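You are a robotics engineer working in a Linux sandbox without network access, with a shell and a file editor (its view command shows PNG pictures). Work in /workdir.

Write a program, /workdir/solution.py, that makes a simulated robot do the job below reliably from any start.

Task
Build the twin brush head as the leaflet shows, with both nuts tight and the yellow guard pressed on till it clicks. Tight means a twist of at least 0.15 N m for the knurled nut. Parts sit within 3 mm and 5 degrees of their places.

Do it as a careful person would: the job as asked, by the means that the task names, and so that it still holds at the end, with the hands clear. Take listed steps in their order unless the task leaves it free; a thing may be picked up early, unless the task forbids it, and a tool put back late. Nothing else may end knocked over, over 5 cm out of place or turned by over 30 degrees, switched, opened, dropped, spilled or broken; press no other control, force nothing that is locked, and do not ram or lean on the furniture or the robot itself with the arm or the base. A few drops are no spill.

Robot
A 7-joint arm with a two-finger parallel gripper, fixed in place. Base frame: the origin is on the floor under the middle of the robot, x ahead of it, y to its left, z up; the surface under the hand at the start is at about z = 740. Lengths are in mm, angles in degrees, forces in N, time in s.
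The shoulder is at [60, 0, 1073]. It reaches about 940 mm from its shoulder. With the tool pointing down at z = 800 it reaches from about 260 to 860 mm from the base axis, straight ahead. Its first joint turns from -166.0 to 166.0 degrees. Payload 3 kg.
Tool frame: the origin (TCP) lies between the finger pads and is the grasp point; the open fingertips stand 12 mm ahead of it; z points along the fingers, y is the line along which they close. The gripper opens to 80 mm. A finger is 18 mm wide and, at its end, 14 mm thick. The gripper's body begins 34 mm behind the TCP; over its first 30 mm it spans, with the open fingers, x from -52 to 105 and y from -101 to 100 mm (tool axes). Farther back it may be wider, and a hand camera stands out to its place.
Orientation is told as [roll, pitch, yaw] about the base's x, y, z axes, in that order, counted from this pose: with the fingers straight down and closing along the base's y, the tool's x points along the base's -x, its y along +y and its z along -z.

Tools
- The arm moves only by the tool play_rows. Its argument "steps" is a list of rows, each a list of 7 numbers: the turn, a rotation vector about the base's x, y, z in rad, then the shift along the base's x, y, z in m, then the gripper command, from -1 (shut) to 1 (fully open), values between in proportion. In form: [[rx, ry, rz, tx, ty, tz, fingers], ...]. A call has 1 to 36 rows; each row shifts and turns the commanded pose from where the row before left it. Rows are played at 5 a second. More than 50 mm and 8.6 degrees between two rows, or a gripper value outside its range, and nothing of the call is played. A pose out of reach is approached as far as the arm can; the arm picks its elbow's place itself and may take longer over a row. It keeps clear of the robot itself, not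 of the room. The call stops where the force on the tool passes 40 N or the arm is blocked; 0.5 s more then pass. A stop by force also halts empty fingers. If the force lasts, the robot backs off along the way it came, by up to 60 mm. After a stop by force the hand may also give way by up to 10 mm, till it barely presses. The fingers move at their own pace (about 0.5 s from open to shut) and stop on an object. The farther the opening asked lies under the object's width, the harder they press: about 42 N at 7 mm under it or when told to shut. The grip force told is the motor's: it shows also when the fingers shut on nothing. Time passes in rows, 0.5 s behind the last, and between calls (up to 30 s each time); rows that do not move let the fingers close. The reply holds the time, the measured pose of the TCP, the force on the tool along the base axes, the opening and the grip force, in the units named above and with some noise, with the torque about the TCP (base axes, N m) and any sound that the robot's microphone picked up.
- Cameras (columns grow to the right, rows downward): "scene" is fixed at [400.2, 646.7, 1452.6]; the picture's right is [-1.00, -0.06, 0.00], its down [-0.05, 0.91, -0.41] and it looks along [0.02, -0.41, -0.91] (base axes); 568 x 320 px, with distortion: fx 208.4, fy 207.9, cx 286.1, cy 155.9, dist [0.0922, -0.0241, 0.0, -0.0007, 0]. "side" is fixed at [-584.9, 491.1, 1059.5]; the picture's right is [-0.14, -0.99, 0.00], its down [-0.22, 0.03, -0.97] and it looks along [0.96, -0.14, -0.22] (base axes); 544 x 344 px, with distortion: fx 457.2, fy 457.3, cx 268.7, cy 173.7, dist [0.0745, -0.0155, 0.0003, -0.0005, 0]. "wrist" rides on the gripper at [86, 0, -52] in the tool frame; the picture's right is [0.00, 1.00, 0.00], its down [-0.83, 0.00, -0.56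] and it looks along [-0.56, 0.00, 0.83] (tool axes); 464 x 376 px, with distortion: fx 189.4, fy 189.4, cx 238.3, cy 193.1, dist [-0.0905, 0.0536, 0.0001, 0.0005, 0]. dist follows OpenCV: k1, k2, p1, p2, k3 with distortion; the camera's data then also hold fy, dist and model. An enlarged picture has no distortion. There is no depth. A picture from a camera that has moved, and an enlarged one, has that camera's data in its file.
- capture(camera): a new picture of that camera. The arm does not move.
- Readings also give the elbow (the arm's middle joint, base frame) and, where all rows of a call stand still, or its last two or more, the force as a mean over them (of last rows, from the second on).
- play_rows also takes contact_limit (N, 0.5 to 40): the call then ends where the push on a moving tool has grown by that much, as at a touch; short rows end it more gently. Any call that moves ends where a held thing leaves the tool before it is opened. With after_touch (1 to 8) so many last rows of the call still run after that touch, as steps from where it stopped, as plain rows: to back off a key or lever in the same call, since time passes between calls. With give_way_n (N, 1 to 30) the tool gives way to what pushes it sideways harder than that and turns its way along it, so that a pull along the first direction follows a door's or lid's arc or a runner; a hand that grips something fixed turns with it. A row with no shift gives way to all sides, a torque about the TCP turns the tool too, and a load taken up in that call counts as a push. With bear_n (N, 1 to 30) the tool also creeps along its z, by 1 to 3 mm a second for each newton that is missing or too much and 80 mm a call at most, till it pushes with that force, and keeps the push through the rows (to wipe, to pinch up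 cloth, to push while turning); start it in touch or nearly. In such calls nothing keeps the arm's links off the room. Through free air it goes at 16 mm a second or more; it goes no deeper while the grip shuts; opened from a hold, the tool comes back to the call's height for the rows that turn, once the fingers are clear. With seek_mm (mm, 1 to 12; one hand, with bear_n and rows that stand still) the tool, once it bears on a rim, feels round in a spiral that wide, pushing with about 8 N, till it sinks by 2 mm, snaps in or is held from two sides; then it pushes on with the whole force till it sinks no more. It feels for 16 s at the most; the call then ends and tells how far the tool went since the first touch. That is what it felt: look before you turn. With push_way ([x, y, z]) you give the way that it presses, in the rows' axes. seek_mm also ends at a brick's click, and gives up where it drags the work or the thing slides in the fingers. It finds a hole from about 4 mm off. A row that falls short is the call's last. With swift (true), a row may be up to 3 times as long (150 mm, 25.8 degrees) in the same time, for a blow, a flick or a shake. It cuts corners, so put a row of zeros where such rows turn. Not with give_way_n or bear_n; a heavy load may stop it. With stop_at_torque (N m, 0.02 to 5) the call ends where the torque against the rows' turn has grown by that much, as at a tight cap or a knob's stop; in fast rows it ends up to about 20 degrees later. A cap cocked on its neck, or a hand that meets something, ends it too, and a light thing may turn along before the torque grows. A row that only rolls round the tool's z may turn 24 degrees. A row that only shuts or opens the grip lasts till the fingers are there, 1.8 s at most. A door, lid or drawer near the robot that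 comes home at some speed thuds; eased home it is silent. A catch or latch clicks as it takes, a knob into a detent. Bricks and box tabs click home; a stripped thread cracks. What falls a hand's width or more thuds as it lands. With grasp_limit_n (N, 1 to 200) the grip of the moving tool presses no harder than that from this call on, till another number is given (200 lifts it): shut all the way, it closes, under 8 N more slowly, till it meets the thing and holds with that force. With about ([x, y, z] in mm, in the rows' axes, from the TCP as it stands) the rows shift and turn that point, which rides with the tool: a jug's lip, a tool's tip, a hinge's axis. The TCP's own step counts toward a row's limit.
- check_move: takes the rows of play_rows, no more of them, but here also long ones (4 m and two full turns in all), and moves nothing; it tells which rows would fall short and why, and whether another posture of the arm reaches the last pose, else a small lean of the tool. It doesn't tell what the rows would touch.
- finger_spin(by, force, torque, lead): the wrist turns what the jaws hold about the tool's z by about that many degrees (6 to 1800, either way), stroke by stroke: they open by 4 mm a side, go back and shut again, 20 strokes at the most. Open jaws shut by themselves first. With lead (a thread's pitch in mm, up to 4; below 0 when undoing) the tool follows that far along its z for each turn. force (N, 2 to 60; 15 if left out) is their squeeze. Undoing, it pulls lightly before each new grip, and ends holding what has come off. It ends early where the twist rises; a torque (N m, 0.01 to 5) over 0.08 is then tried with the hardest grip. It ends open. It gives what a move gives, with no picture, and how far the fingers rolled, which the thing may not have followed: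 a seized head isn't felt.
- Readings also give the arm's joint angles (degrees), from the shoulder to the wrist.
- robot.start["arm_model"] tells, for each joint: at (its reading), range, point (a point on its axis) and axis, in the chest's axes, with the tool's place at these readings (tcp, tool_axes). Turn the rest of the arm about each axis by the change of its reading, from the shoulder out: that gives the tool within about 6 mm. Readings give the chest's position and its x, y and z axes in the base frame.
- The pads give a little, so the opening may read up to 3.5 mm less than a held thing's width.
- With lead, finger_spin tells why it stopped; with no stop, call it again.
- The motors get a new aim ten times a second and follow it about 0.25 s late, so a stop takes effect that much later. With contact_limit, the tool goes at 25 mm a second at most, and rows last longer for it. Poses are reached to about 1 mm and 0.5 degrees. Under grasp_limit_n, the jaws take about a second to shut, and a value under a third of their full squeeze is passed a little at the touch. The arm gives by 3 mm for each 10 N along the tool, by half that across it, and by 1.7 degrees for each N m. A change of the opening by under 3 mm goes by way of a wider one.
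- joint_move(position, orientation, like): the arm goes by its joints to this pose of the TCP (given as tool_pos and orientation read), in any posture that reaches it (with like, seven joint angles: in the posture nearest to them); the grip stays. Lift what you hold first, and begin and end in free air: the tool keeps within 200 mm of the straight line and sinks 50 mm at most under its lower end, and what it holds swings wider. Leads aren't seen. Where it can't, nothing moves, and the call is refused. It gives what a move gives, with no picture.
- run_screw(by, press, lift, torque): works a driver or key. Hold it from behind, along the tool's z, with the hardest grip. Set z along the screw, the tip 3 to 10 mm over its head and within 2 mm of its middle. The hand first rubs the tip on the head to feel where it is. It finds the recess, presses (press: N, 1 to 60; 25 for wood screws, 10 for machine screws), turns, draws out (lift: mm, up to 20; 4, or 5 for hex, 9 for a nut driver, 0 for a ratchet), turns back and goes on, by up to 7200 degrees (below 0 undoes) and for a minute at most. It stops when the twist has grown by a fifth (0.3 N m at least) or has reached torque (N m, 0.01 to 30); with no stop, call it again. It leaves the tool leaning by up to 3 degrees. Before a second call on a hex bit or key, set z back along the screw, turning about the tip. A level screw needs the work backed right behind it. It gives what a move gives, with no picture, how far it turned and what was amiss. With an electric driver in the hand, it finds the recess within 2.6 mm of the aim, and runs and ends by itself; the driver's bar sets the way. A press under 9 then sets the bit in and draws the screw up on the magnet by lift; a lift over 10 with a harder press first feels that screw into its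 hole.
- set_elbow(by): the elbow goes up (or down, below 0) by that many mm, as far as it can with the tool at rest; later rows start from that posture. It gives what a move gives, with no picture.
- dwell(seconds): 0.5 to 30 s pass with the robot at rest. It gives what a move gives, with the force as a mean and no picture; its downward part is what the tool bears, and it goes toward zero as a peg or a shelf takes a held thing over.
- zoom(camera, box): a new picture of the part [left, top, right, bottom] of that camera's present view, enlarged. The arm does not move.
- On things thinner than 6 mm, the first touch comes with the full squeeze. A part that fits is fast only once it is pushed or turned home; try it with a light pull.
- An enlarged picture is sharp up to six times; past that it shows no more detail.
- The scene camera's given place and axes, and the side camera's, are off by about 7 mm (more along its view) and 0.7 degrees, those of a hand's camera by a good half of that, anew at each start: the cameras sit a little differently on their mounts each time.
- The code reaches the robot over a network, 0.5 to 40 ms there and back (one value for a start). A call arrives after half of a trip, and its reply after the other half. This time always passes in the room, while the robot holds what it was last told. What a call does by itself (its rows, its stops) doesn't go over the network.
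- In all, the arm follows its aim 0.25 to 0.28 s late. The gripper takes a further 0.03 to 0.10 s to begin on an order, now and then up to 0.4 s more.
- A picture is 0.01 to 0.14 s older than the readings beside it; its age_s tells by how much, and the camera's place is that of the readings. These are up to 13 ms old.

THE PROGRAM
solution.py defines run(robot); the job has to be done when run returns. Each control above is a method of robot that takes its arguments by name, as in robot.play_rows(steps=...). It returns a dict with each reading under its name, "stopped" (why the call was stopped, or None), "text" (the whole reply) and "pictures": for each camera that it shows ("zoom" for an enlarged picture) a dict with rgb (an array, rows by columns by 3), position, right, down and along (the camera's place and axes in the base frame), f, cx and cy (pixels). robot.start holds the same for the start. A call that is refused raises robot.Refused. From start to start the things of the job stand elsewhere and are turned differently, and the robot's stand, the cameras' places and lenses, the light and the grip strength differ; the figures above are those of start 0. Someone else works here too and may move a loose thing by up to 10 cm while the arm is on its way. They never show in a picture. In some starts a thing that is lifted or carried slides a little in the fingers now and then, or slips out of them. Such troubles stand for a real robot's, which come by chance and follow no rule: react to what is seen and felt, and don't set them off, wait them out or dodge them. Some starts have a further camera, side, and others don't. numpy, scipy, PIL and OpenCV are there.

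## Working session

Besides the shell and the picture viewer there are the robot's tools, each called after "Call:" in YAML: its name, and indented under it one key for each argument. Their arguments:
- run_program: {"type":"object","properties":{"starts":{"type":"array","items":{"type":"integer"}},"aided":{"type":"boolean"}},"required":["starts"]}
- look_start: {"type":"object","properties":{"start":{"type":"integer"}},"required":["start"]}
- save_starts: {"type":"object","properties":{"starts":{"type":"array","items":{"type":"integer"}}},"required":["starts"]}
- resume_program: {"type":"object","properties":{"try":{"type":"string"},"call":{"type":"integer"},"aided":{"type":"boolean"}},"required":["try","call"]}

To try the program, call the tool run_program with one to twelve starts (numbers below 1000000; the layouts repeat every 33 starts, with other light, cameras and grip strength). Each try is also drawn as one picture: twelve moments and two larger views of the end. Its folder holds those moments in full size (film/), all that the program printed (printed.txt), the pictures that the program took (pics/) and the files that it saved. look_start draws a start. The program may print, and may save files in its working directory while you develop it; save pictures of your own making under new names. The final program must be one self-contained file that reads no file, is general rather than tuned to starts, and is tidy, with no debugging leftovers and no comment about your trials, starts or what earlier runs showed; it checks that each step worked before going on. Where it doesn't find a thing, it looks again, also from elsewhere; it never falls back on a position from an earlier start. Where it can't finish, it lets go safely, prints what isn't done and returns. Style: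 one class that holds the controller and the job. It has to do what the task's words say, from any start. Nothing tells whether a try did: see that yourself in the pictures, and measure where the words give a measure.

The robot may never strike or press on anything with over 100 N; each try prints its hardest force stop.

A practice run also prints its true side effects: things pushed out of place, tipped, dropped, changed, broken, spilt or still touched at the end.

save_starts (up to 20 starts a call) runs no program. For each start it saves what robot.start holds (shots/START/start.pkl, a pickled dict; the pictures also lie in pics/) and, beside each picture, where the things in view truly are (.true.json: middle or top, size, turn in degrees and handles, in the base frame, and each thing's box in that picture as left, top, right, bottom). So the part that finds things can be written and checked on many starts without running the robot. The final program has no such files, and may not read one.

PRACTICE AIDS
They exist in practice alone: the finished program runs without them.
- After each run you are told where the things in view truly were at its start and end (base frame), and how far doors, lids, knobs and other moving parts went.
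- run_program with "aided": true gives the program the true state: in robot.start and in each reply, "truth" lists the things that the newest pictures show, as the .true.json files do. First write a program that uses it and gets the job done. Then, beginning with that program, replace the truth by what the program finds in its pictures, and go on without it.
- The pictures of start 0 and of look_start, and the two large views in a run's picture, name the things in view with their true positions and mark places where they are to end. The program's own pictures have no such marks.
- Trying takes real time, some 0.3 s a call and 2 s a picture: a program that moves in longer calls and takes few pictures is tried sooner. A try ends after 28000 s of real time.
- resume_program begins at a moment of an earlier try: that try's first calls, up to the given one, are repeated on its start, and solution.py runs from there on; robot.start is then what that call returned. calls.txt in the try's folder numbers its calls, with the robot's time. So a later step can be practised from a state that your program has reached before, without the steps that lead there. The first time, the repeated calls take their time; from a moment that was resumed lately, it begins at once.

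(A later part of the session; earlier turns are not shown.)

```bash
cd /workdir && cat src/f_solid.py src/g_stray.py src/h_pick.py
```

```text
    # ------------------------------------------------------------------ what is in the way

    @staticmethod
    def filled(low, high, spacing=5.0):
        """Points that fill a box."""
        steps = [np.linspace(a, b, int(np.ceil((b - a) / spacing)) + 1) for a, b in zip(low, high)]
        return np.stack(np.meshgrid(*steps), -1).reshape(-1, 3)

    def drum(self, radius, bottom, top, centre=(0.0, 0.0)):
        """Points that fill an upright cylinder."""
        return np.vstack([self.ring(r, z, centre, int(1.4 * r) + 3) for r in np.arange(radius, 0, -5.0)
                          for z in np.linspace(bottom, top, int((top - bottom) / 5) + 2)])

    def body(self, kind):
        """Points that fill a part, from its foot."""
        if kind != "guard":
            return self.drum(PARTS[kind].width / 2, 0, PARTS[kind].height)
        x, y = FLANGE_HALF
        return np.vstack([self.filled((-PLATE_HALF, PLATE_Y, 0), (PLATE_HALF, PLATE_Y, PLATE_Z)),
                          self.filled((-x, -y, 0), (x, y, FLANGE_Z))]
                         + [self.filled((end, WING_Y, 0), (end, PLATE_Y, PLATE_Z)) for end in (-PLATE_HALF, PLATE_HALF)])

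    def solids(self):
        """Points that fill the housing, what is fitted to it and the parts of the stock."""
        kit = ([self.filled(*block) for block in BLOCKS]
               + [self.drum(7, DECK_Z, HEX_Z, xy) for xy in SPINDLES] + [self.drum(4, HEX_Z, STUD_Z, xy) for xy in SPINDLES]
               + [self.drum(4, DECK_Z, ROLLER_PIN_Z, xy) for xy in ROLLER_PINS]
               + [self.drum(4, DECK_Z, GUARD_PIN_Z, xy) for xy in GUARD_PINS]
               + [self.body(place.kind) + [*place.xy, place.seat] for place in self.fitted])
        return np.vstack([self.placed(self.kit, np.vstack(kit))]
                         + [self.placed(part.pose, self.body(part.kind)) for part in self.stock])

    def arm_for(self, point, axes):
        """The middles of the balls that stand for wrist and forearm at a pose of the tool; None if it is out of reach."""
        ahead, hub = axes[:, 2], point - WRIST_BACK * axes[:, 2]
        left = side = self.heading(self.bearing(hub) + 90)
        for _ in range(3):
            wrist = hub - WRIST_ASIDE * np.cross(ahead, side)
            span, line = np.linalg.norm(wrist - SHOULDER), self.unit(wrist - SHOULDER)
            bend = np.arccos(min((span ** 2 + FOREARM ** 2 - UPPER_ARM ** 2) / (2 * span * FOREARM), 1)) + np.radians(FOREARM_KINK)
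            forearm = np.cos(bend) * line + np.sin(bend) * self.unit(line * line[2] - [0, 0, 1])
            normal = np.cross(forearm, ahead)
            side = self.unit(normal * np.sign(normal @ left) + 0.15 * (left - (left @ ahead) * ahead))
        fold = np.degrees(np.arctan2(normal @ side, forearm @ ahead))
        turn = self.nearest_yaw(np.degrees(np.arctan2(-axes[:, 0] @ side, -axes[:, 0] @ np.cross(ahead, side))), 50)
        if (WRIST_NEAR < span < WRIST_FAR + 6 and -22 < fold < 135 and side @ left > 0.35
                and YAW_RANGE[0] - 3 <= turn <= YAW_RANGE[1] + 3):
            return wrist - ARM[:, :1] * forearm + ARM[:, 1:2] * side
        return None

    @staticmethod
    def hand(opening):
        return np.vstack([FINGER + np.array([0, 0, 1, 1, 0]) * opening / 2, HAND])

    def hand_below(self, axes, opening):
        """How far the lowest point of the hand lies under the TCP."""
        (x, y, z), boxes = -axes[2], self.hand(opening)
        return np.max(np.maximum(boxes[:, 0] * x, boxes[:, 1] * x) + boxes[:, 3] * abs(y) + boxes[:, 4] * z)

    def clearance(self, points, point, axes, opening, arm=None):
        """The least distance from some points to the hand at a pose, and to the arm."""
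        x, y, z = ((points - point) @ axes).T[..., None]
        low, high, inner, outer, front = self.hand(opening).T
        gaps = np.maximum([np.maximum(low - x, x - high), np.maximum(inner - np.abs(y), np.abs(y) - outer), z - front], 0)
        least = np.sqrt(np.sum(gaps ** 2, 0).min(initial=1e4))
        return least if arm is None else (cdist(points, arm) - ARM[:, 2]).min(initial=least)

    @staticmethod
    def around(points, centre, distance=330.0):
        return points[np.linalg.norm(points[:, :2] - centre[:2], axis=1) < distance]

    # ------------------------------------------------------------------ parts that lie anyhow

    def paint(self, view, kind):
        """Where a view may show a part of a kind, from whichever side."""
        red, yellow = self.red(view), self.yellow(view)
        if kind in ("guard", "brass wheel", "red wheel"):
            return red if kind == "red wheel" else yellow
        deck = self.green(view) * self.ramp(view.light, -1.3, -1.0)
        plain = np.maximum(1 - np.max([self.bare(view), deck, red, yellow], 0), self.grey(view) * (1 - deck))
        dark, light = {"steel wheel": (-9, -8), "collar": (0.15, -0.25), "nut": (-1.2, -0.7), "roller": (-0.6, -0.3)}[kind]
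        return plain * self.ramp(view.light, dark, light)

    def rims(self, kind):
        """Points, tangents and the two surface normals along the edges of a round part that is seen from +x."""
        profile = np.array(PARTS[kind].profile) - [0, PARTS[kind].height / 2]
        spokes, up = self.ring(1, count=16), np.array([0.0, 0.0, 1.0])
        slopes = self.unit(np.diff(profile, axis=0))
        normals = [rise * spokes - run * up for run, rise in slopes[[0, *range(len(slopes)), -1]]]
        rims = [(r * spokes + z * up, np.cross(up, spokes), np.stack(normals[k:k + 2], 1))
                for k, (r, z) in enumerate(profile)]
        for (r, low), (other, high) in zip(profile, profile[1:]):
            if r == other:
                line = self.filled((0, r, low + 1), (0, r, high - 1), 3)
                count = 2 * len(line)
                rims.append((np.vstack([line, line * [1, -1, 1]]), np.tile(up, (count, 1)), np.tile([1.0, 0, 0], (count, 2, 1))))
        if kind == "nut":
            front = self.heading(np.linspace(-40, 40, 7))
            rims += [(12 * front + z * up, np.tile(up, (7, 1)), np.stack([front, front], 1)) for z in (-2, 3, 8)]
        return [np.concatenate(column) for column in zip(*rims)]

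    def judge(self, view, kind, blur):
        """A function that tells how well poses (middles, axes) of a part agree with a view blurred by some mm."""
        blur *= view.focal[0] / (view.place[2] - self.bench_z)
        paint = cv2.GaussianBlur(self.paint(view, kind).astype(np.float32), (0, 0), blur)

        def spread(middles, axes, points):
            return middles[:, None] + points @ axes.transpose(0, 2, 1)

        def painted(*pose):
            return np.nan_to_num(self.sample(view, paint, spread(*pose))).mean(1)

        if kind == "guard":
            return lambda middles, axes: painted(middles, axes, self.guard_points() - self.middle_of(kind))
        radius, half = PARTS[kind].width / 2, PARTS[kind].height / 2
        inside = np.vstack([self.ring(r, z, count=10) for r in (0.6 * radius, radius - 2) for z in (2 - half, 0, half - 2)])
        outside = np.vstack([self.ring(radius + 2, count=20)] + [self.filled((0, y, -half), (0, y, half))
                                                                 for y in (-radius - 2, radius + 2)])
        outside[:20, 2] = -(half + 2) * np.sign(outside[:20, 0])
        points, tangents, normals = self.rims(kind)
        slopes = np.gradient(cv2.GaussianBlur(np.log(view.rgb + 8), (0, 0), blur) * blur, axis=(1, 0))

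        def agreement(middles, axes):
            up, ray = axes[..., 2], self.unit(view.place - middles)
            side = self.unit(np.cross(up, ray))
            axes = np.stack([np.cross(side, up), side, up], 2)
            sight = np.einsum("nij,ni->nj", axes, ray)
            shown = np.einsum("mkj,nj->nmk", normals, sight).max(2) > 0.1
            edge = spread(middles, axes, points)
            along = self.unit(self.project(view, spread(middles, axes, points + tangents / 2)) - self.project(view, edge))
            right, down = (np.nan_to_num(self.sample(view, slope, edge)) for slope in slopes)
            crossing = (np.linalg.norm(right * along[..., 1:] - down * along[..., :1], axis=2)
                        - np.linalg.norm(right * along[..., :1] + down * along[..., 1:], axis=2))
            edges = np.sum(np.tanh(np.maximum(crossing, 0) / 0.07) * shown, 1) / shown.sum(1)
            facing = axes * np.stack([np.ones(len(up)), np.ones(len(up)), np.sign(sight[:, 2])], 1)[:, None]
            return 0.6 * painted(middles, axes, inside) - 0.4 * painted(middles, facing, outside) + 0.6 * edges

        return agreement

    @staticmethod
    def middle_of(kind):
        return np.array([0, PLATE_Y, PLATE_Z / 2] if kind == "guard" else [0, 0, PARTS[kind].height / 2])

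    def fit_stray(self, views, kind, voxels, taken):
        """The pose at which a part of a kind agrees best with the views, among voxels and clear of what is 'taken'."""
        size = 40 if kind == "guard" else PARTS[kind].width / 2
        half = PARTS[kind].height / 2
        probes = (0.9 * (self.guard_points() - self.middle_of(kind)) if kind == "guard"
                  else np.vstack([self.ring(size - 3.5, z, count=10) for z in (3.5 - half, half - 3.5)]))
        judges = {blur: [self.judge(view, kind, blur) for view in views] for blur in (2.5, 1.0, 0.4)}

        def best_of(middles, axes, blur, count):
            points = middles[:, None] + probes @ axes.transpose(0, 2, 1)
            clash = np.isfinite(taken.query(points, distance_upper_bound=3)[0])
            sunk = np.maximum(self.bench_z + 2.5 - points[..., 2].min(1), 0)
            scores = np.mean([judge(middles, axes) for judge in judges[blur]], 0) - clash.mean(1) - sunk / 20
            order = np.argsort(-scores)[:count]
            return middles[order], axes[order], scores[order]

        def refine(middles, axes, stages):
            for blur, step in stages:
                picks = np.arange(240) % len(middles)
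                jitter = step * self.chance.normal(size=(2, 240, 3)) * (np.arange(240) >= len(middles))[:, None]
                middles, axes, scores = best_of(middles[picks] + 0.6 * jitter[0],
                                                Rotation.from_rotvec(jitter[1] / size).as_matrix() @ axes[picks], blur, 20)
            return SimpleNamespace(kind=kind, middle=middles[0], axes=axes[0], score=scores[0])

        shown = np.sort(self.seen(views, lambda view: self.paint(view, kind), voxels.reshape(len(voxels), -1, 3)).filled(0), 0)
        hull = gaussian_filter(shown[:2].mean(0).reshape(voxels.shape[:3]), size / 12)
        odds = hull.ravel().astype(float) ** 4 * np.isinf(taken.query(voxels.reshape(-1, 3), distance_upper_bound=7)[0])
        if odds.max() < 0.2 ** 4:
            return SimpleNamespace(kind=kind, score=0.0)
        middles = self.chance.choice(voxels.reshape(-1, 3), 1200, p=odds / odds.sum())
        turns = Rotation.random(1200, random_state=self.chance).as_matrix()
        middles[:4] = self.placed(self.kit, [[*xy, z + half] for xy in SPINDLES for z in (HEX_Z, STUD_Z - 4)])
        turns[:200] = np.eye(3)
        fine = [(1.0, step) for step in (2, 1.5, 1)] + [(0.4, step) for step in (1, 0.7, 0.5, 0.3)]
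        coarse = [(2.5, size * share) for share in (0.35, 0.3, 0.25, 0.2, 0.15, 0.1)]
        first = refine(*best_of(middles, turns, 2.5, 60)[:2], coarse + fine)
        fits = [first]
        if kind == "guard":
            fits += [refine(first.middle[None], (first.axes @ self.turn(axis, 180))[None], coarse + fine) for axis in "xyz"]
        elif kind in ("nut", "collar") and first.score > 0.4:
            middles = first.middle + self.chance.normal(size=(1200, 3))
            for chosen in (np.abs(turns[:, 2, 2]) < 0.4, np.abs(turns[:, 2, 2]) > 0.7):
                fits.append(refine(*best_of(middles[chosen], turns[chosen], 1.0, 30)[:2], fine))
                if kind == "nut":
                    fits.append(refine(fits[-1].middle[None], (fits[-1].axes @ self.turn("x", 180))[None], fine))
        return max(fits, key=lambda fit: fit.score)

    def examine(self, spot):
        """Looks at a spot from all round. Gives the missing part that lies there, with its middle and axes, or None."""
        kinds, housing = self.missing(), np.linalg.norm(spot[:2] - self.kit[:2]) < 1
        reach, height = (108, 160) if housing else (40, 160 if self.covered(spot, [], 25) else 60)
        span = reach + (70 if "guard" in kinds else 10 if housing else 25)
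        views, self.grip = [], 1.0
        for turn in (-80, 10, 100, 190):
            yaw = self.bearing(spot) + turn
            point = spot - 40 * self.heading(yaw)
            point = SHOULDER + np.clip(self.radius(point), 330, 770) * self.heading(self.bearing(point))
            if (spot - point) @ self.heading(yaw) > -25:
                self.travel([*point[:2], self.bench_z + 215], yaw, over=self.bench_z + CARRY_Z + 10, rest=3)
                views.append(self.look(np.vstack([self.ring(span, self.bench_z + 15, spot[:2]),
                                                  self.ring(span / 2, self.bench_z + height, spot[:2])])))
        voxels = np.stack([self.grid(spot, reach, 4, z) for z in range(4, height, 4)])
        taken = cKDTree(self.solids())
        stray = max((self.fit_stray(views, kind, voxels, taken) for kind in kinds), key=lambda fit: fit.score)
        if stray.score < 0.75:
            return None
        if stray.kind not in ("nut", "guard") and stray.axes[2, 2] < 0:
            stray.axes = stray.axes @ self.turn("x", 180)
        return stray

    # ------------------------------------------------------------------ picking up

    def set_opening(self, opening):
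        self.grip = float(np.clip(opening / 40 - 1, -1, 1))
        self.play([[0, 0, 0, 0, 0, 0, self.grip]] * 2)

    def gripping(self):
        return max(self.held.width - 6, 0.8) < self.reading["finger_gap"] < self.held.width + 2.5

    def rise(self, rest=0):
        """Goes straight up until hand and load are above the housing."""
        load = self.held.depth if self.held else 15
        self.shift([0, 0, max(self.bench_z + CARRY_Z + load - self.pos[2], 0)], rest=rest)

    def inspect(self, part):
        """Hovers over a part of the stock and corrects its pose. Gives a wide view, or None if the part is gone."""
        bearing = self.bearing(part.pose)
        spot = SHOULDER + np.clip(self.radius(part.pose) + 20, 340, 760) * self.heading(bearing)
        self.travel([*spot[:2], self.bench_z + CARRY_Z + 35], bearing, over=self.bench_z + CARRY_Z + 10, rest=3)
        self.lift_elbow()
        view = self.enlarged()
        if part.kind == "guard":
            part.pose, score = self.guard_pose([view], part.pose, 14)
            return view if score > 0.8 else None
        points = self.grid(part.pose, 50, CELL, 0)
        score = self.likeness(view, part.kind, points) * (np.linalg.norm(points[..., :2] - part.pose[:2], axis=2) < 10)
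        if score.max() < 0.1:
            return None
        part.pose[:2] = points[np.unravel_index(score.argmax(), score.shape)][:2]
        return view

    def grasp_point(self, part, along):
        return self.placed(part.pose, [along, PLATE_Y * (part.kind == "guard"), PARTS[part.kind].hold])

    def yaw_allowed(self, yaw, point):
        return YAW_RANGE[0] <= self.nearest_yaw(yaw - self.bearing(point), 50) <= YAW_RANGE[1]

    def plan_grasp(self, part, view):
        """The yaw of the upright hand, and the place along the guard, that keep it clearest; None if there is no room."""
        opening, bearing = PARTS[part.kind].width + 16, self.bearing(part.pose)
        solids, litter = self.around(self.solids(), part.pose, 200), self.around(self.litter, part.pose, 200)
        above = self.grid(part.pose, 140, 3, 50)
        yellow = above[self.sample(view, self.deep_yellow(view), above) > 0.5]
        pads = np.array([[x, side * (opening / 2 + y), 10] for x in range(-12, 13, 4) for y in range(-2, 19, 4) for side in (-1, 1)])
        bare, plans = self.bare(view), []
        if part.kind == "guard":
            options = [(self.nearest_yaw(part.pose[2] + half, bearing + 50), GUARD_GRIP_X, half == 0) for half in (0, 180)]
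        else:
            options = [(bearing + turn, 0.0, abs(turn - 45) / 1000) for turn in np.arange(YAW_RANGE[0], YAW_RANGE[1] + 1, 5)]
        for yaw, along, cost in options:
            point = self.grasp_point(part, along)
            axes = self.leaning(point, yaw)
            gap = self.clearance(solids, point, axes, opening)
            if gap > 3 and self.yaw_allowed(yaw, point) and abs(self.lean_needed(point)) <= 6:
                cost += 2 * self.ramp(gap, 20, 0) ** 2 + self.ramp(self.clearance(litter, point, axes, opening), 10, 0)
                if part.kind != "guard":
                    cost += (5 * np.nan_to_num(1 - self.sample(view, bare, (point + pads @ axes.T)[None])).mean()
                             + 0.3 * self.ramp(self.clearance(yellow, point, axes, opening), 10, 0) + (axes[2, 1] / 0.15) ** 2)
                plans.append((cost, yaw, along))
        return min(plans)[1:] if plans else None

    def grasp(self, part, yaw, along):
        """Takes a part that stands on the bench; False, with the hand back up, if that fails."""
        size, point = PARTS[part.kind], self.grasp_point(part, along)
        self.grip = (size.width + 16) / 40 - 1
        self.travel([*point[:2], self.bench_z + CARRY_Z + 15], yaw)
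        upright = self.turn("z", part.pose[2] if part.kind == "guard" else yaw)
        face = (self.follow([(point + [0, 0, 55], self.leaning(point, yaw))], step=25, rest=3)
                and self.measure(part.kind, self.placed(part.pose, [0, 0, size.height]), upright, 5))
        if face:
            part.pose = np.array([*face[0][:2], np.degrees(np.arctan2(face[1][1, 0], face[1][0, 0]))])
            if part.kind == "guard":
                yaw = self.nearest_yaw(part.pose[2], yaw, 180)
            point = self.grasp_point(part, along)
            axes = self.leaning(point, yaw)
            point[2] += 2 * abs(axes[2, 0]) + (size.width / 2 + 15) * abs(axes[2, 1])
        if not (face and self.follow([(point + [0, 0, 30], axes)], step=10)
                and self.follow([(point, axes)], step=4, rest=1, contact_limit=8)):
            self.awkward.append(part.pose[:2].copy())
            self.rise()
            return False
        self.set_opening(0)
        spin = self.nearest_yaw(part.pose[2] - yaw, 0)
        offset = (face[0] - self.pos) @ self.axes
        offset[1] = -PLATE_Y * np.cos(np.radians(spin)) * (part.kind == "guard")
        self.held = SimpleNamespace(kind=part.kind, width=size.width, depth=size.hold + 3, offset=offset, spin=spin,
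                                    axes=self.attitude(0, np.degrees(np.arcsin(self.axes[2, 0]))).T)
        if self.gripping():
            self.rise()
        if not self.gripping():
            self.let_go()
        return self.held is not None

    def take(self, kind):
        """One try at lifting a part of a kind from the stock."""
        part = min((part for part in self.stock if part.kind == kind), default=None,
                   key=lambda part: np.linalg.norm(part.pose[:2] - self.kit[:2]))
        if part is None:
            return False
        self.stock = [other for other in self.stock if other is not part]
        view = self.inspect(part)
        if view is None:
            return False
        plan = self.plan_grasp(part, view)
        if plan is None:
            self.awkward.append(part.pose[:2].copy())
            self.set_right(self.examine(self.placed(part.pose, self.middle_of(kind) * [1, 1, 0])))
        return plan is not None and self.grasp(part, *plan)

    # ------------------------------------------------------------------ the part in the hand

    def face_in_hand(self):
        return self.pos + self.axes @ self.held.offset

    def foot_height(self):
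        return self.face_in_hand()[2] - PARTS[self.held.kind].height - self.bench_z

    def tilt_in_hand(self):
        return np.degrees(np.arccos(min(-self.held.axes[2, 2], 1)))

    def check_hold(self):
        """Measures how the part sits in the hand; False if it is not seen there."""
        held = self.held
        guess = self.axes @ held.axes @ self.turn("z", 180 * round(held.spin / 180))
        face = self.gripping() and self.measure(held.kind, self.face_in_hand(), guess, 8, (3, 1, 5))
        if face:
            turned = self.axes.T @ face[1]
            held.offset = (face[0] - self.pos) @ self.axes
            held.spin = np.degrees(np.arctan2(turned[1, 0], turned[1, 1]))
            held.axes = turned @ self.turn("z", -held.spin)
        return bool(face)

    def aim(self, foot, yaw):
        """The tool's pose, at a yaw, that stands the held part upright on a point."""
        axes = self.turn("z", yaw) @ self.held.axes.T
        return foot + [0, 0, PARTS[self.held.kind].height] - axes @ self.held.offset, axes

    def carry(self, point, yaw):
        """Brings the tool over a point, at the carrying height; False if the part is lost on the way."""
        height = self.bench_z + CARRY_Z + self.held.depth - 3
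        self.travel([*point[:2], height], self.nearest_yaw(yaw, self.bearing(point) + 50), over=height - 3)
        return self.gripping()

    def let_go(self):
        self.set_opening(self.held.width + (5 if self.held.kind == "guard" else 8))
        self.held = None
        self.rise(rest=3)
```

```bash
cd /workdir && cat src/i_rescue.py src/j_fit.py src/dev.py tmp/off.py tmp/drops.py tmp/full.py
```

```text
    # ------------------------------------------------------------------ standing a part on a free spot

    def standing_pitch(self, kind, up, middle):
        """The pitch of the hand that best stands up a part with that axis and middle (tool frame), and the tilt left."""
        options = []
        for end in (1,) if kind in ("nut", "guard") else (1, -1):
            height = np.clip(self.middle_of(kind)[2] - end * up @ middle, 15, 40)
            lowest, highest = -21 - (height - 6) / 2, 40 + (height - 6) * 0.85
            pitch = np.clip(np.degrees(np.arctan2(end * up[0], -end * up[2])), max(lowest, -30), min(highest, 65))
            options.append((np.degrees(np.arccos(np.clip(end * up @ self.attitude(0, pitch)[2], -1, 1))), pitch))
        tilt, pitch = min(options)
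        return pitch, tilt

    def free_spots(self, kind):
        """Places within easy reach where a part can be set down and taken up again, the best first."""
        spots = self.room[:, :2]
        solids = self.solids()
        clear = np.minimum(self.room[:, 2], cKDTree(solids[:, :2]).query(spots)[0]) - self.extent(kind)
        points = np.vstack([solids, self.litter])
        high = cKDTree(points[points[:, 2] > self.bench_z + 45, :2]).query(spots)[0]
        score = (3 * np.minimum(clear, 20) + np.minimum(clear, 60) + np.minimum(high, 170) / 2
                 - 3 * np.maximum(np.abs(np.linalg.norm(spots - SHOULDER[:2], axis=1) - 570) - 170, 0)
                 - np.linalg.norm(spots - self.pos[:2], axis=1) / 50)
        return [np.array([*spots[k], self.bench_z]) for k in np.argsort(-score)[:600:4] if clear[k] > 8]

    def plan_set_down(self):
        """The spot, and the tool's place, yaw and pitch, for setting the held part down; None if there is no room."""
        held = self.held
        turned = held.axes @ self.turn("z", held.spin)
        foot = held.offset - PARTS[held.kind].height * turned[:, 2]
        middle, body = foot + turned @ self.middle_of(held.kind), foot + self.body(held.kind) @ turned.T
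        pitch, _ = self.standing_pitch(held.kind, turned[:, 2], middle)
        tilted = self.attitude(0, pitch)
        height = max(-(body @ tilted[2]).min(), self.hand_below(tilted, held.width + 8) + 1.5)
        part_yaw = np.degrees(np.arctan2(*(tilted @ turned)[1::-1, 0]))
        obstacles, plans = np.vstack([self.solids(), self.litter]), []
        for rank, spot in enumerate(self.free_spots(held.kind)):
            near = self.around(obstacles, spot)
            for turn in range(-90, 181, 30):
                yaw = self.bearing(spot) + turn
                axes = self.attitude(yaw, pitch)
                point = spot + [*-(axes @ middle)[:2], height]
                arm = self.arm_for(point, axes)
                if arm is None or self.arm_for(point + [0, 0, CARRY_Z], axes) is None or np.min(arm[:, 2] - ARM[:, 2]) < self.bench_z + 20:
                    continue
                gap = self.clearance(near, point, axes, held.width + 8, arm)
                facing = abs(self.nearest_yaw(turn + part_yaw + 110, 0)) / 45 if held.kind == "guard" else 0
                if gap > 4:
                    plans.append((rank / 30 + self.ramp(gap, 20, 4) + facing + abs(pitch * turn) / 4000, spot, point, yaw))
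            if len(plans) > 25:
                break
        return (*min(plans, key=lambda plan: plan[0])[1:], pitch) if plans else None

    def set_down(self):
        """Sets the held part on a free spot, as upright as the hand can. Gives the spot, or None if the part is lost."""
        for _ in range(3):
            plan = self.plan_set_down()
            if plan is None:
                raise RuntimeError("there is no free spot on the bench")
            spot, point, yaw, pitch = plan
            axes = self.attitude(yaw, pitch)
            if self.carry(point, yaw) and self.follow([(self.pos, axes), (point + [0, 0, 45], axes)], step=25):
                if self.follow([(point + [0, 0, 8], axes)], step=4, contact_limit=6):
                    self.follow([(point - [0, 0, 1], axes)], step=1.5, rest=1, contact_limit=4)
                    self.let_go()
                    return spot
            if not self.gripping():
                self.let_go()
                return None
            self.room = self.room[np.linalg.norm(self.room[:, :2] - spot[:2], axis=1) > 60]
            self.rise()
        raise RuntimeError("the part in the hand could not be set down")

    def grips(self, stray):
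        """Ways to hold a part that lies anyhow: the point between the pads, the closing line, the width and a cost."""
        size, up = PARTS[stray.kind], stray.axes[:, 2]
        if stray.kind == "guard":
            spots = ([((x, PLATE_Y, PLATE_Z - 6), 1, abs(x) / 100) for x in (0, -25, 25, -42, 42)]
                     + [((x, y, z), 0, 1 - z / 200) for x in (-PLATE_HALF, PLATE_HALF) for y in (WING_Y + 5, WING_Y + 11)
                        for z in (50, 75, PLATE_Z - 7, PLATE_Z - 2, PLATE_Z + 2)])
            return [(stray.middle + stray.axes @ (spot - self.middle_of("guard")), side * stray.axes[:, axis], size.width,
                     cost + max(spot[2] - PLATE_Z + 6, 0) / 8) for spot, axis, cost in spots for side in (1, -1)]
        level = self.unit(np.cross(up, [0.01, 0, 1]))
        lines = Rotation.from_rotvec(np.radians(np.arange(0, 360, 12))[:, None] * up).apply(level)
        rim = size.width / 2 - 11 if "wheel" in stray.kind else 0
        return ([(stray.middle + share * (size.height / 2 - 4) * up, line, size.width, 0.0) for line in lines for share in (-1, 0, 1)]
                + [(stray.middle + rim * np.array([0, 0, 1]), side * up, size.height, 1.0) for side in (1, -1)])

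    def plan_rescue(self, stray):
        """The tool's pose and the width for taking up a part that lies anyhow; None if the hand has no room."""
        body = stray.middle + (self.body(stray.kind) - self.middle_of(stray.kind)) @ stray.axes.T
        solids = self.around(np.vstack([self.solids(), body[:len(body) * (stray.kind == "guard")]]), stray.middle, 450)
        litter = self.around(self.litter, stray.middle)
        litter = litter[cKDTree(body[:, :2]).query(litter[:, :2])[0] > 12]
        options = []
        for centre, line, width, cost in self.grips(stray):
            if abs(line[2]) > 0.5:
                continue
            down = self.unit(line * line[2] - [0, 0, 1])
            for pitch in range(-30, 55, 6):
                axes = np.stack([np.cross(line, down), line, down], 1) @ self.turn("y", pitch)
                for back in (2, 7):
                    point = centre - back * axes[:, 2]
                    if point[2] - self.hand_below(axes, width + 10) > self.bench_z + 1:
                        _, tilt = self.standing_pitch(stray.kind, stray.axes[:, 2] @ axes, (stray.middle - point) @ axes)
                        options.append((cost + min(tilt / 40, 1 + tilt / 200) + abs(pitch) / 60 + 2 * abs(line[2]) + back / 30
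                                        + np.linalg.norm(centre - stray.middle) / 100, point, axes, width))
        best = (np.inf, None)
        for cost, point, axes, width in sorted(options, key=lambda option: option[0]):
            if cost > best[0]:
                break
            arm = self.arm_for(point, axes)
            if arm is not None and self.arm_for(self.way_out(point, axes), axes) is not None:
                gap = self.clearance(solids, point, axes, width + 10, arm)
                if gap > 1:
                    cost += 1.5 * self.ramp(gap, 8, 0) + self.ramp(self.clearance(litter, point, axes, width + 10, arm), 6, 0)
                    best = min(best, (cost, (point, axes, width)), key=lambda plan: plan[0])
        return best[1]

    def way_out(self, point, axes):
        """The point at the carrying height from which the fingers aim at a point."""
        return point + axes[:, 2] * (self.bench_z + CARRY_Z + 25 - point[2]) / axes[2, 2]

    def rescue(self, stray, point, axes, width):
        """Takes up a part as planned and sets it on a free spot. Gives that spot, or None."""
        top = self.way_out(point, axes)
        self.grip = (width + 10) / 40 - 1
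        yaw = np.degrees(np.arctan2(-axes[0, 1], axes[1, 1]))
        self.travel(top, self.nearest_yaw(yaw, self.bearing(top) + 50), over=top[2] - 5)
        self.follow([(top, axes)], rest=2)
        if self.follow([(point - 15 * axes[:, 2], axes)], step=5, rest=2, contact_limit=10):
            self.follow([(point, axes)], step=2, rest=2, contact_limit=6)
        if np.linalg.norm(self.pos - point) < 6:
            self.set_opening(0)
            face = stray.middle + stray.axes @ ([0, 0, PARTS[stray.kind].height] - self.middle_of(stray.kind))
            self.held = SimpleNamespace(kind=stray.kind, width=width, depth=105 if stray.kind == "guard" else 55, spin=0.0,
                                        offset=(face - self.pos) @ self.axes, axes=self.axes.T @ stray.axes)
            if not self.gripping():
                self.set_opening(width + 10)
        self.follow([(top, axes)], step=20)
        if self.held and self.gripping():
            return self.set_down()
        self.held = None
        return None

    def set_right(self, stray):
        """Enters a part in the stock, first moving it and what blocks it, unless it stands ready. False if that fails."""
        for _ in range(5):
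            if stray is None:
                break
            foot = stray.middle - stray.axes @ self.middle_of(stray.kind)
            ready = (stray.axes[2, 2] > 0.97 and abs(foot[2] - self.bench_z) < 3.5 and self.within_easy_reach(foot)
                     and all(np.linalg.norm(foot[:2] - xy) > 12 for xy in self.awkward))
            plan = None if ready else self.plan_rescue(stray)
            if ready or plan:
                self.litter = self.litter[np.linalg.norm((self.litter - stray.middle)[:, :2], axis=1) > self.extent(stray.kind) + 14]
            if ready:
                yaw = np.degrees(np.arctan2(stray.axes[1, 0], stray.axes[0, 0]))
                self.stock.append(SimpleNamespace(kind=stray.kind, pose=np.array([*foot[:2], yaw])))
                return True
            if plan:
                spot = self.rescue(stray, *plan)
                stray = None if spot is None else self.examine(spot)
            elif not self.move_neighbour(stray.middle):
                break
        return False

    def move_neighbour(self, point):
        """Moves the part of the stock that is likeliest to be in the hand's way at a point."""
        def distance(part):
            return np.linalg.norm(part.pose[:2] - point[:2]) - self.extent(part.kind) - 50 * (part.kind == "guard")

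        part = min(self.stock, key=distance, default=None)
        if part is None or distance(part) > 60:
            return False
        self.stock = [other for other in self.stock if other is not part]
        self.awkward.append(part.pose[:2].copy())
        return self.set_right(SimpleNamespace(kind=part.kind, middle=self.placed(part.pose, self.middle_of(part.kind)),
                                              axes=self.turn("z", part.pose[2])))

    def take_stock(self):
        """Surveys the bench and searches it, until every part that is still needed stands ready."""
        for spot in self.survey()[:8]:
            while self.missing() and self.set_right(self.examine(spot)):
                if not self.covered(spot, [], 0):
                    break

    # ------------------------------------------------------------------ fitting

    def places(self):
        """The job in the leaflet's order.

        Each place has the part's yaw in the kit and these heights: the tip of the spindle or pin, the rim that the
        bore must pass, the part's foot when it is seated, and the lowest TCP at which the hand clears the rest.
        """
        def place(name, kind, xy, spin, tip, rim, seat, floor):
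            return SimpleNamespace(name=name, kind=kind, xy=np.array(xy), spin=spin, tip=tip, rim=rim, seat=seat, floor=floor)

        sides = ("left", "right")
        return ([place(f"the {kind} of layer {level + 1} on the {side}", kind, xy, 180,
                       STUD_Z, HEX_Z, WASHER_Z + level * WHEEL.height, 109)
                 for level, pair in enumerate(LAYERS) for kind, xy, side in zip(pair, SPINDLES, sides)]
                + [place(f"the {side} nut", "nut", xy, 180, STUD_Z, STUD_Z, STACK_Z, 145) for xy, side in zip(SPINDLES, sides)]
                + [place(f"the {side} roller", "roller", xy, 90, ROLLER_PIN_Z, ROLLER_PIN_Z, DECK_Z, 103)
                   for xy, side in zip(ROLLER_PINS, sides)]
                + [place("the guard", "guard", GUARD_PINS.mean(0), 0, GUARD_PIN_Z, GUARD_PIN_Z, DECK_Z, 128)])

    def fitting_yaw(self, place):
        return self.kit[2] + place.spin - self.held.spin

    def handy(self, place):
        """Whether the part is held so that it can be fitted."""
        aside = (self.held.axes @ self.turn("z", self.held.spin)).T @ -self.held.offset
        wanted = GUARD_GRIP_X if place.kind == "guard" else 0
        return (self.tilt_in_hand() < 7 and abs(aside[0] - wanted) < 6
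                and self.yaw_allowed(self.fitting_yaw(place), self.kit))

    def over_place(self, place, height, nudge=(0, 0, 0)):
        """The tool's pose that holds the part's foot at a height over its place, nudged along tool x, y and in yaw."""
        yaw = self.fitting_yaw(place) + nudge[2]
        point, axes = self.aim(self.placed(self.kit, [*place.xy, height]) + self.attitude(yaw) @ [*nudge[:2], 0], yaw)
        point[2] = max(point[2], self.bench_z + place.floor)
        return point, axes

    def thread_on(self, place):
        """Lowers the held part past the rim of its spindle or pins, feeling for it if need be."""
        hexagon, limit = PARTS[place.kind].hexagon, 8 if place.kind == "nut" else 16
        depth = {"nut": place.rim - 5, "guard": place.seat - 2}.get(place.kind, place.seat + 1)
        for x, y, turn in ((0, 0, 0), (0, 0, 0), (1.5, 0, 0), (-1.5, 0, 0), (0, 1.3, 6), (0, -1.3, -6),
                           (3, 0, 0), (-3, 0, 0), (0, 0, 15), (0, 0, -15), (0, 0, 30)):
            nudge = (x, y, turn * hexagon)
            self.follow([self.over_place(place, place.tip + 7, nudge)], step=30, rest=3)
            if not (self.check_hold() and self.handy(place)):
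                return False
            self.follow([self.over_place(place, place.tip + 4, nudge)], rest=1)
            if self.follow([self.over_place(place, place.rim + 2, nudge)], step=3, rest=1, contact_limit=limit):
                self.follow([self.over_place(place, place.rim - 5, nudge)], step=1.3, contact_limit=limit)
            if not self.gripping():
                return False
            if self.foot_height() < place.rim - 2.4:
                if place.kind != "nut":
                    self.follow([self.over_place(place, depth)], step=1.5 if place.kind == "guard" else 5, contact_limit=limit)
                return True
            self.shift([0, 0, place.tip + 7 - self.foot_height()], step=10)
        return False

    def seated(self, place, yaw):
        """Whether the camera, from over the place, sees the part's face where it belongs."""
        middle = self.placed(self.kit, [*place.xy, place.seat + PARTS[place.kind].height])
        point = np.array([*middle[:2], self.bench_z + CARRY_Z + 15])
        yaw = self.nearest_yaw(yaw, self.bearing(point) + 50)
        if np.linalg.norm(self.pos - point) > 15 or abs(yaw - self.yaw) > 5:
            self.travel(point, yaw, rest=3)
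        face = self.measure(place.kind, middle, self.turn("z", self.kit[2]), 3, share=0.38)
        return bool(face) and np.linalg.norm(face[0] - middle) < 1.5

    def tighten(self, place):
        """Runs the nut that the hand holds on its stud down until it is tight."""
        if np.linalg.norm(self.held.offset[:2]) > 1.2 or self.tilt_in_hand() > 1.5:
            height = self.foot_height() + PARTS["nut"].hold
            self.set_opening(PARTS["nut"].width + 12)
            self.follow([(self.placed(self.kit, [*place.xy, height]), self.attitude(self.yaw))], step=2, rest=2)
        for _ in range(7):
            self.reading = self.robot.finger_spin(by=1800, force=15, torque=NUT_TORQUE, lead=THREAD_PITCH)
            self.yaw = self.nearest_yaw(self.reading["orientation"][2], self.bearing(self.pos) + 45)
            if self.reading["stopped"]:
                return "torque" in self.reading["stopped"]
        return False

    def press_home(self):
        """Presses the guard down until it is heard to click."""
        for force in (15, 22, 30):
            self.play([[0, 0, 0, 0, 0, 0, self.grip]] * 6, bear_n=force)
            if "snap" in self.sounds or "click" in self.sounds:
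                return True
        return False

    def put_on(self, place):
        """One try at taking a part and fitting it."""
        if not self.take(place.kind):
            return False
        self.sounds, yaw = "", self.fitting_yaw(place)
        over = self.over_place(place, CARRY_Z)[0]
        if self.handy(place) and self.carry(over, yaw) and self.thread_on(place):
            fast = self.tighten(place) if place.kind == "nut" else self.press_home() if place.kind == "guard" else True
        elif self.gripping():
            self.rise()
            spot = self.set_down()
            if spot is not None:
                self.set_right(self.examine(spot))
            return False
        else:
            fast = place.kind not in ("nut", "guard")
        self.let_go()
        return fast and (self.seated(place, yaw) or self.seated(place, yaw + 60))

    def fit(self, place):
        for _ in range(8):
            if self.put_on(place):
                self.fitted.append(place)
                return
            if self.missing():
                self.take_stock()
        raise RuntimeError(f"{place.name} could not be fitted")

    def withdraw(self):
        """Leaves the hand empty and well above the work."""
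        if self.held and self.gripping():
            self.rise()
            self.set_down()
        self.held = None
        self.shift([0, 0, max(self.bench_z + 270 - self.pos[2], 0)])

    def build(self):
        try:
            try:
                self.find_housing()
                self.calibrate()
                self.take_stock()
                for place in self.places():
                    self.fit(place)
            finally:
                self.withdraw()
        except (RuntimeError, self.robot.Refused) as error:
            print(f"Stopped: {error}. Not done: {', '.join(place.name for place in self.places()[len(self.fitted):])}.")


import pickle, time, os
def fmt(x):
    if isinstance(x,np.ndarray): return str(np.round(x,1).tolist())
    if isinstance(x,float): return f'{x:.2f}'
    return str(x)
class Timed:
    def __init__(s,r): s._r=r; s.T={}
    def __getattr__(s,k):
        f=getattr(s._r,k)
        if k in('start','Refused'): return f
        def g(*a,**kw):
            t=time.time(); r=f(*a,**kw); e=s.T.setdefault(k,[0,0]); e[0]+=1; e[1]+=time.time()-t; return r
        return g
class Dev(BrushHeadBuilder):
    def __init__(s, robot):
        s.log=[]; s.tag=''; s.last_pic=None; s.lines=[]; s.events=[]; s.t0=time.time(); s.done=0
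        super().__init__(Timed(robot))
    def p(s,*a): s.lines.append(' '.join(map(str,a)))
    def ev(s,t): s.events.append(f'{t}@{s.reading["time"]:.0f}'); s.p('##',t)
    def view_of(s, picture, on_hand=True):
        s.last_pic=picture
        return super().view_of(picture,on_hand)
    def enlarged(s,*a,**k):
        v=super().enlarged(*a,**k)
        s.log.append(dict(pic=s.last_pic,tag=s.tag,reading={k:v for k,v in s.reading.items() if k not in('pictures','text','arm_model')},kit=s.kit,err=s.mount_error.copy(),cast=s.cast,bench_z=s.bench_z))
        return v
    def show(s,tag=''):
        l=s.reading
        s.p(tag,'t',l['time'],'kit',fmt(s.in_kit(s.pos)) if s.kit is not None else fmt(s.pos),'o',l['orientation'],'F',l['force'],'gap',l['finger_gap'],l['grip_force'],('STOP '+l['stopped'][:75].replace('stopped in row','r').replace('the force on the tool','F')[:60]) if l['stopped'] else '')
    def save(s):
        pickle.dump(s.log,open('log.pkl','wb'))
        s.p('real',round(time.time()-s.t0),{k:(v[0],round(v[1])) for k,v in s.robot.T.items()})
        open('dev.txt','w').write('\n'.join(s.lines)+'\n'); print('done',s.done,'real',round(time.time()-s.t0),' '.join(s.events)[:500])
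    def play(s,rows,**o):
        r=super().play(rows,**o)
        if not r: s.show('   stop')
        if not r and 'as much as' not in s.reading['stopped']: s.ev('STOP:'+s.reading['stopped'].split(':')[-1][:30])
        if 'heard' in s.reading: s.ev('heard:'+str(s.reading['heard']))
        return r
    def survey(s):
        tag=s.tag; s.tag='survey'; n=len(s.log); super().survey(); s.tag=tag
        if s.surveys>1: s.ev('survey')
        s.p(f'survey#{n}',' '.join(f'{p.kind[:2]}{p.score:.2f}' for p in s.stock),len(s.tall))
    def fit_housing(s,views):
        q=super().fit_housing(views); s.p('cal',fmt(s.kit),fmt(s.bench_z),fmt(s.mount_error),fmt(q)); return q
    def fit_face(s,view,kind,middle,axes,reach,slack):
        m,A,q=super().fit_face(view,kind,middle,axes,reach,slack)
        s.log[-1].update(fit=(kind,middle,axes,reach,slack),got=(m,A,q),held=s.held is not None)
        d=(m-middle)@axes; rot=Rotation.from_matrix(axes.T@A).as_euler('xyz',degrees=True)
        s.p(f'  fit#{len(s.log)-1}',kind,'hand' if s.held else 'seat' if reach==3 else 'bench',f'q{q:.2f}','d',fmt(d),'rot',fmt(rot),'gap',s.reading['finger_gap'])
        if s.held and (np.linalg.norm(d)>2.5 or np.hypot(*rot[:2])>2.5 or q<.5): s.ev(f'slid:{kind[:3]}')
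        return m,A,q
    def inspect(s,part):
        r=super().inspect(part)
        if r is None: s.p('inspect miss',f'#{len(s.log)-1}',part.kind,fmt(part.pose),fmt(float(part.score))); s.ev('gone:'+part.kind[:3])
        return r
    def grasp(s,part,yaw,along):
        s.p('grasp',part.kind,fmt(part.pose),'r',round(s.radius(part.pose)),'turn',round(yaw-s.bearing(part.pose)),'along',along,'t',s.reading['time'])
        r=super().grasp(part,yaw,along)
        if not r: s.show('  GRASP FAILED'); s.ev('nograsp:'+part.kind[:3])
        return r
    def set_down(s):
        s.ev('setdown:'+s.held.kind[:3]); super().set_down()
    def let_go(s):
        s.show('  release'); s.p('   foot',fmt(s.foot_height()),'elbow J3',s.reading['joint angles'][2]); super().let_go()
    def fit(s,place):
        s.p('==',place.name); super().fit(place); s.done+=1
    def tighten(s,place):
        s.show('  tighten'); r=super().tighten(place); s.p('  ',r,s.reading.get('fingers rolled'),s.reading['joint angles']); return r
import sys,pickle,re,glob,json
sys.path.insert(0,'tmp')
from geo import tile
import numpy as np, cv2
def load(path='solution.py'):
    ns={}; exec(compile(open(path).read(),path,'exec'),ns); return ns
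def source():
    ns={}; exec(compile(''.join(open(f).read() for f in sorted(glob.glob('src/[a-y]_*.py'))),'src','exec'),ns); return ns
class Fake:
    def __init__(s,n): s.start=pickle.load(open(f'shots/{n}/start.pkl','rb'))
def builder(ns,run,n=0):
    L=pickle.load(open(f'{run}/log.pkl','rb'))
    b=ns['BrushHeadBuilder'](Fake(n)); b.kit=L[-1]['kit']; b.cast=L[-1]['cast']; b.mount_error=L[-1]['err']; b.bench_z=L[-1]['bench_z']
    return b,L
def truth(n):
    T={}
    for f in glob.glob(f'shots/{n}/pics/*.true.json'):
        for t in json.load(open(f))['things']: T[tuple(t['centre'])]=t
    return list(T.values())
def u8(x): return np.clip(np.nan_to_num(x),0,255).astype(np.uint8)
import random
class Drop(Dev):
    inject=None
    def enlarged(s,box=OPEN_FIELD):
        v=super().enlarged(box); return v
    def gripping(s): return super().gripping()
    def tighten(s,place): return True
    def snap(s,tag,points):
        s.tag=tag; v=s.look(points); s.tag=''; return v
    def truth(s):
        r=s.robot.capture(camera='scene'); T=list(r.get('truth',[]))
        return T
    def play(s,rows,**o):
        if s.inject is not None and s.held is not None and s.inject[0]==s.stage:
            k=s.inject[1]; k=max(0,len(rows)+k) if k<0 else min(len(rows)-1,int(k*len(rows)))
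            w=(PARTS[s.held.kind].width+14)/40-1
            rows=[list(r) for r in rows]
            for r in rows[k:]: r[6]=w
            s.grip=w; s.inject=None
        return super().play(rows,**o)
    stage=None
    def rise(s,rest=0):
        s.stage='rise'; super().rise(rest); s.stage=None
    def go(s):
        rnd=random.Random(int(abs(s.lens['f'])*1000))
        s.find_housing(); s.calibrate(); s.survey()
        places=s.places(); n=rnd.choice([0,3,5,7])
        for place in places[:n]: s.fit(place)
        kinds=['collar','roller','nut','collar','red wheel','roller','nut','red wheel','guard']
        near=rnd.sample(range(8),3)
        for i,kind in enumerate(kinds):
            c=[p for p in s.stock if p.kind==kind and p.score>.5 and abs(s.lean_needed(s.grasp_point(p,0)))<8]
            if not c: continue
            part=c[0]; s.stock=[p for p in s.stock if p is not part]
            view=s.inspect(part)
            if not view: continue
            yaw,along=s.plan_guard_grasp(part) if kind=='guard' else s.plan_grasp(part,view)
            if kind!='guard' and s.body_gaps(s.guard_walls(),s.grasp_point(part,0),yaw).min(initial=99)<10: continue
            s.inject=('carry',-rnd.choice([1,2,3,4])) if i in near else ('rise',rnd.uniform(.2,.9)) if rnd.random()<.5 else ('carry',rnd.uniform(0,.5))
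            how=s.inject
            if s.grasp(part,yaw,along):
                place=rnd.choice([p for p in places if p.kind==kind]); s.stage='carry'
                s.carry(s.placed(s.kit,[*place.xy,0]),s.fitting_yaw(place)); s.stage=None
                s.held=None
            s.inject=None
            s.p('dropped',kind,how,fmt(s.in_kit(part.pose)[:2]))
        s.survey()
        mid=s.placed(s.kit,[0,0,0])
        for turn in (-80,10,100,190):
            yaw=s.nearest_yaw(s.kit[2],s.bearing(mid)+turn,90)
            s.travel(mid-30*s.heading(yaw)+[0,0,215],yaw,rest=3)
            s.snap('housing',s.placed(s.kit,[[x,y,z] for x in(-110,110) for y in(-100,100) for z in (0,40)]+[[0,0,165]]))
        s.travel([*(SHOULDER+330*s.heading(s.bearing(mid)-40))[:2],1150],s.bearing(mid)-40,rest=2)
        T={tuple(t['centre']):t for t in s.seen_truth.values() if 0}
        T=s.final=s.truth()
        s.log[0]['truth']=T; s.log[0]['n']=n
        for t in T:
            c=np.array(t['centre']); k=s.in_kit(c)
            if t.get('tilt',0)>5 and t.get('tilt',0)<175 and c[2]>730 and s.radius(c)<830 and np.abs(k[:2]).max()>70:
                s.p('stray',t['name'],fmt(k),t['tilt'])
                for turn in (-60,45,150):
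                    yaw=s.bearing(c)+turn
                    p=np.array([*c[:2],s.bench_z+195])-20*s.heading(yaw)
                    s.travel(p,yaw,rest=3); s.snap(('stray',t),s.ring(55,c[2],c[:2]))
        s.travel([*(SHOULDER+330*s.heading(s.bearing(mid)-40))[:2],1150],s.bearing(mid)-40,rest=2)
    seen_truth={}
def run(robot):
    b=Drop(robot)
    try: b.go()
    finally: b.save()
def run(robot):
    b=Dev(robot)
    try: b.build()
    finally: b.save()
```

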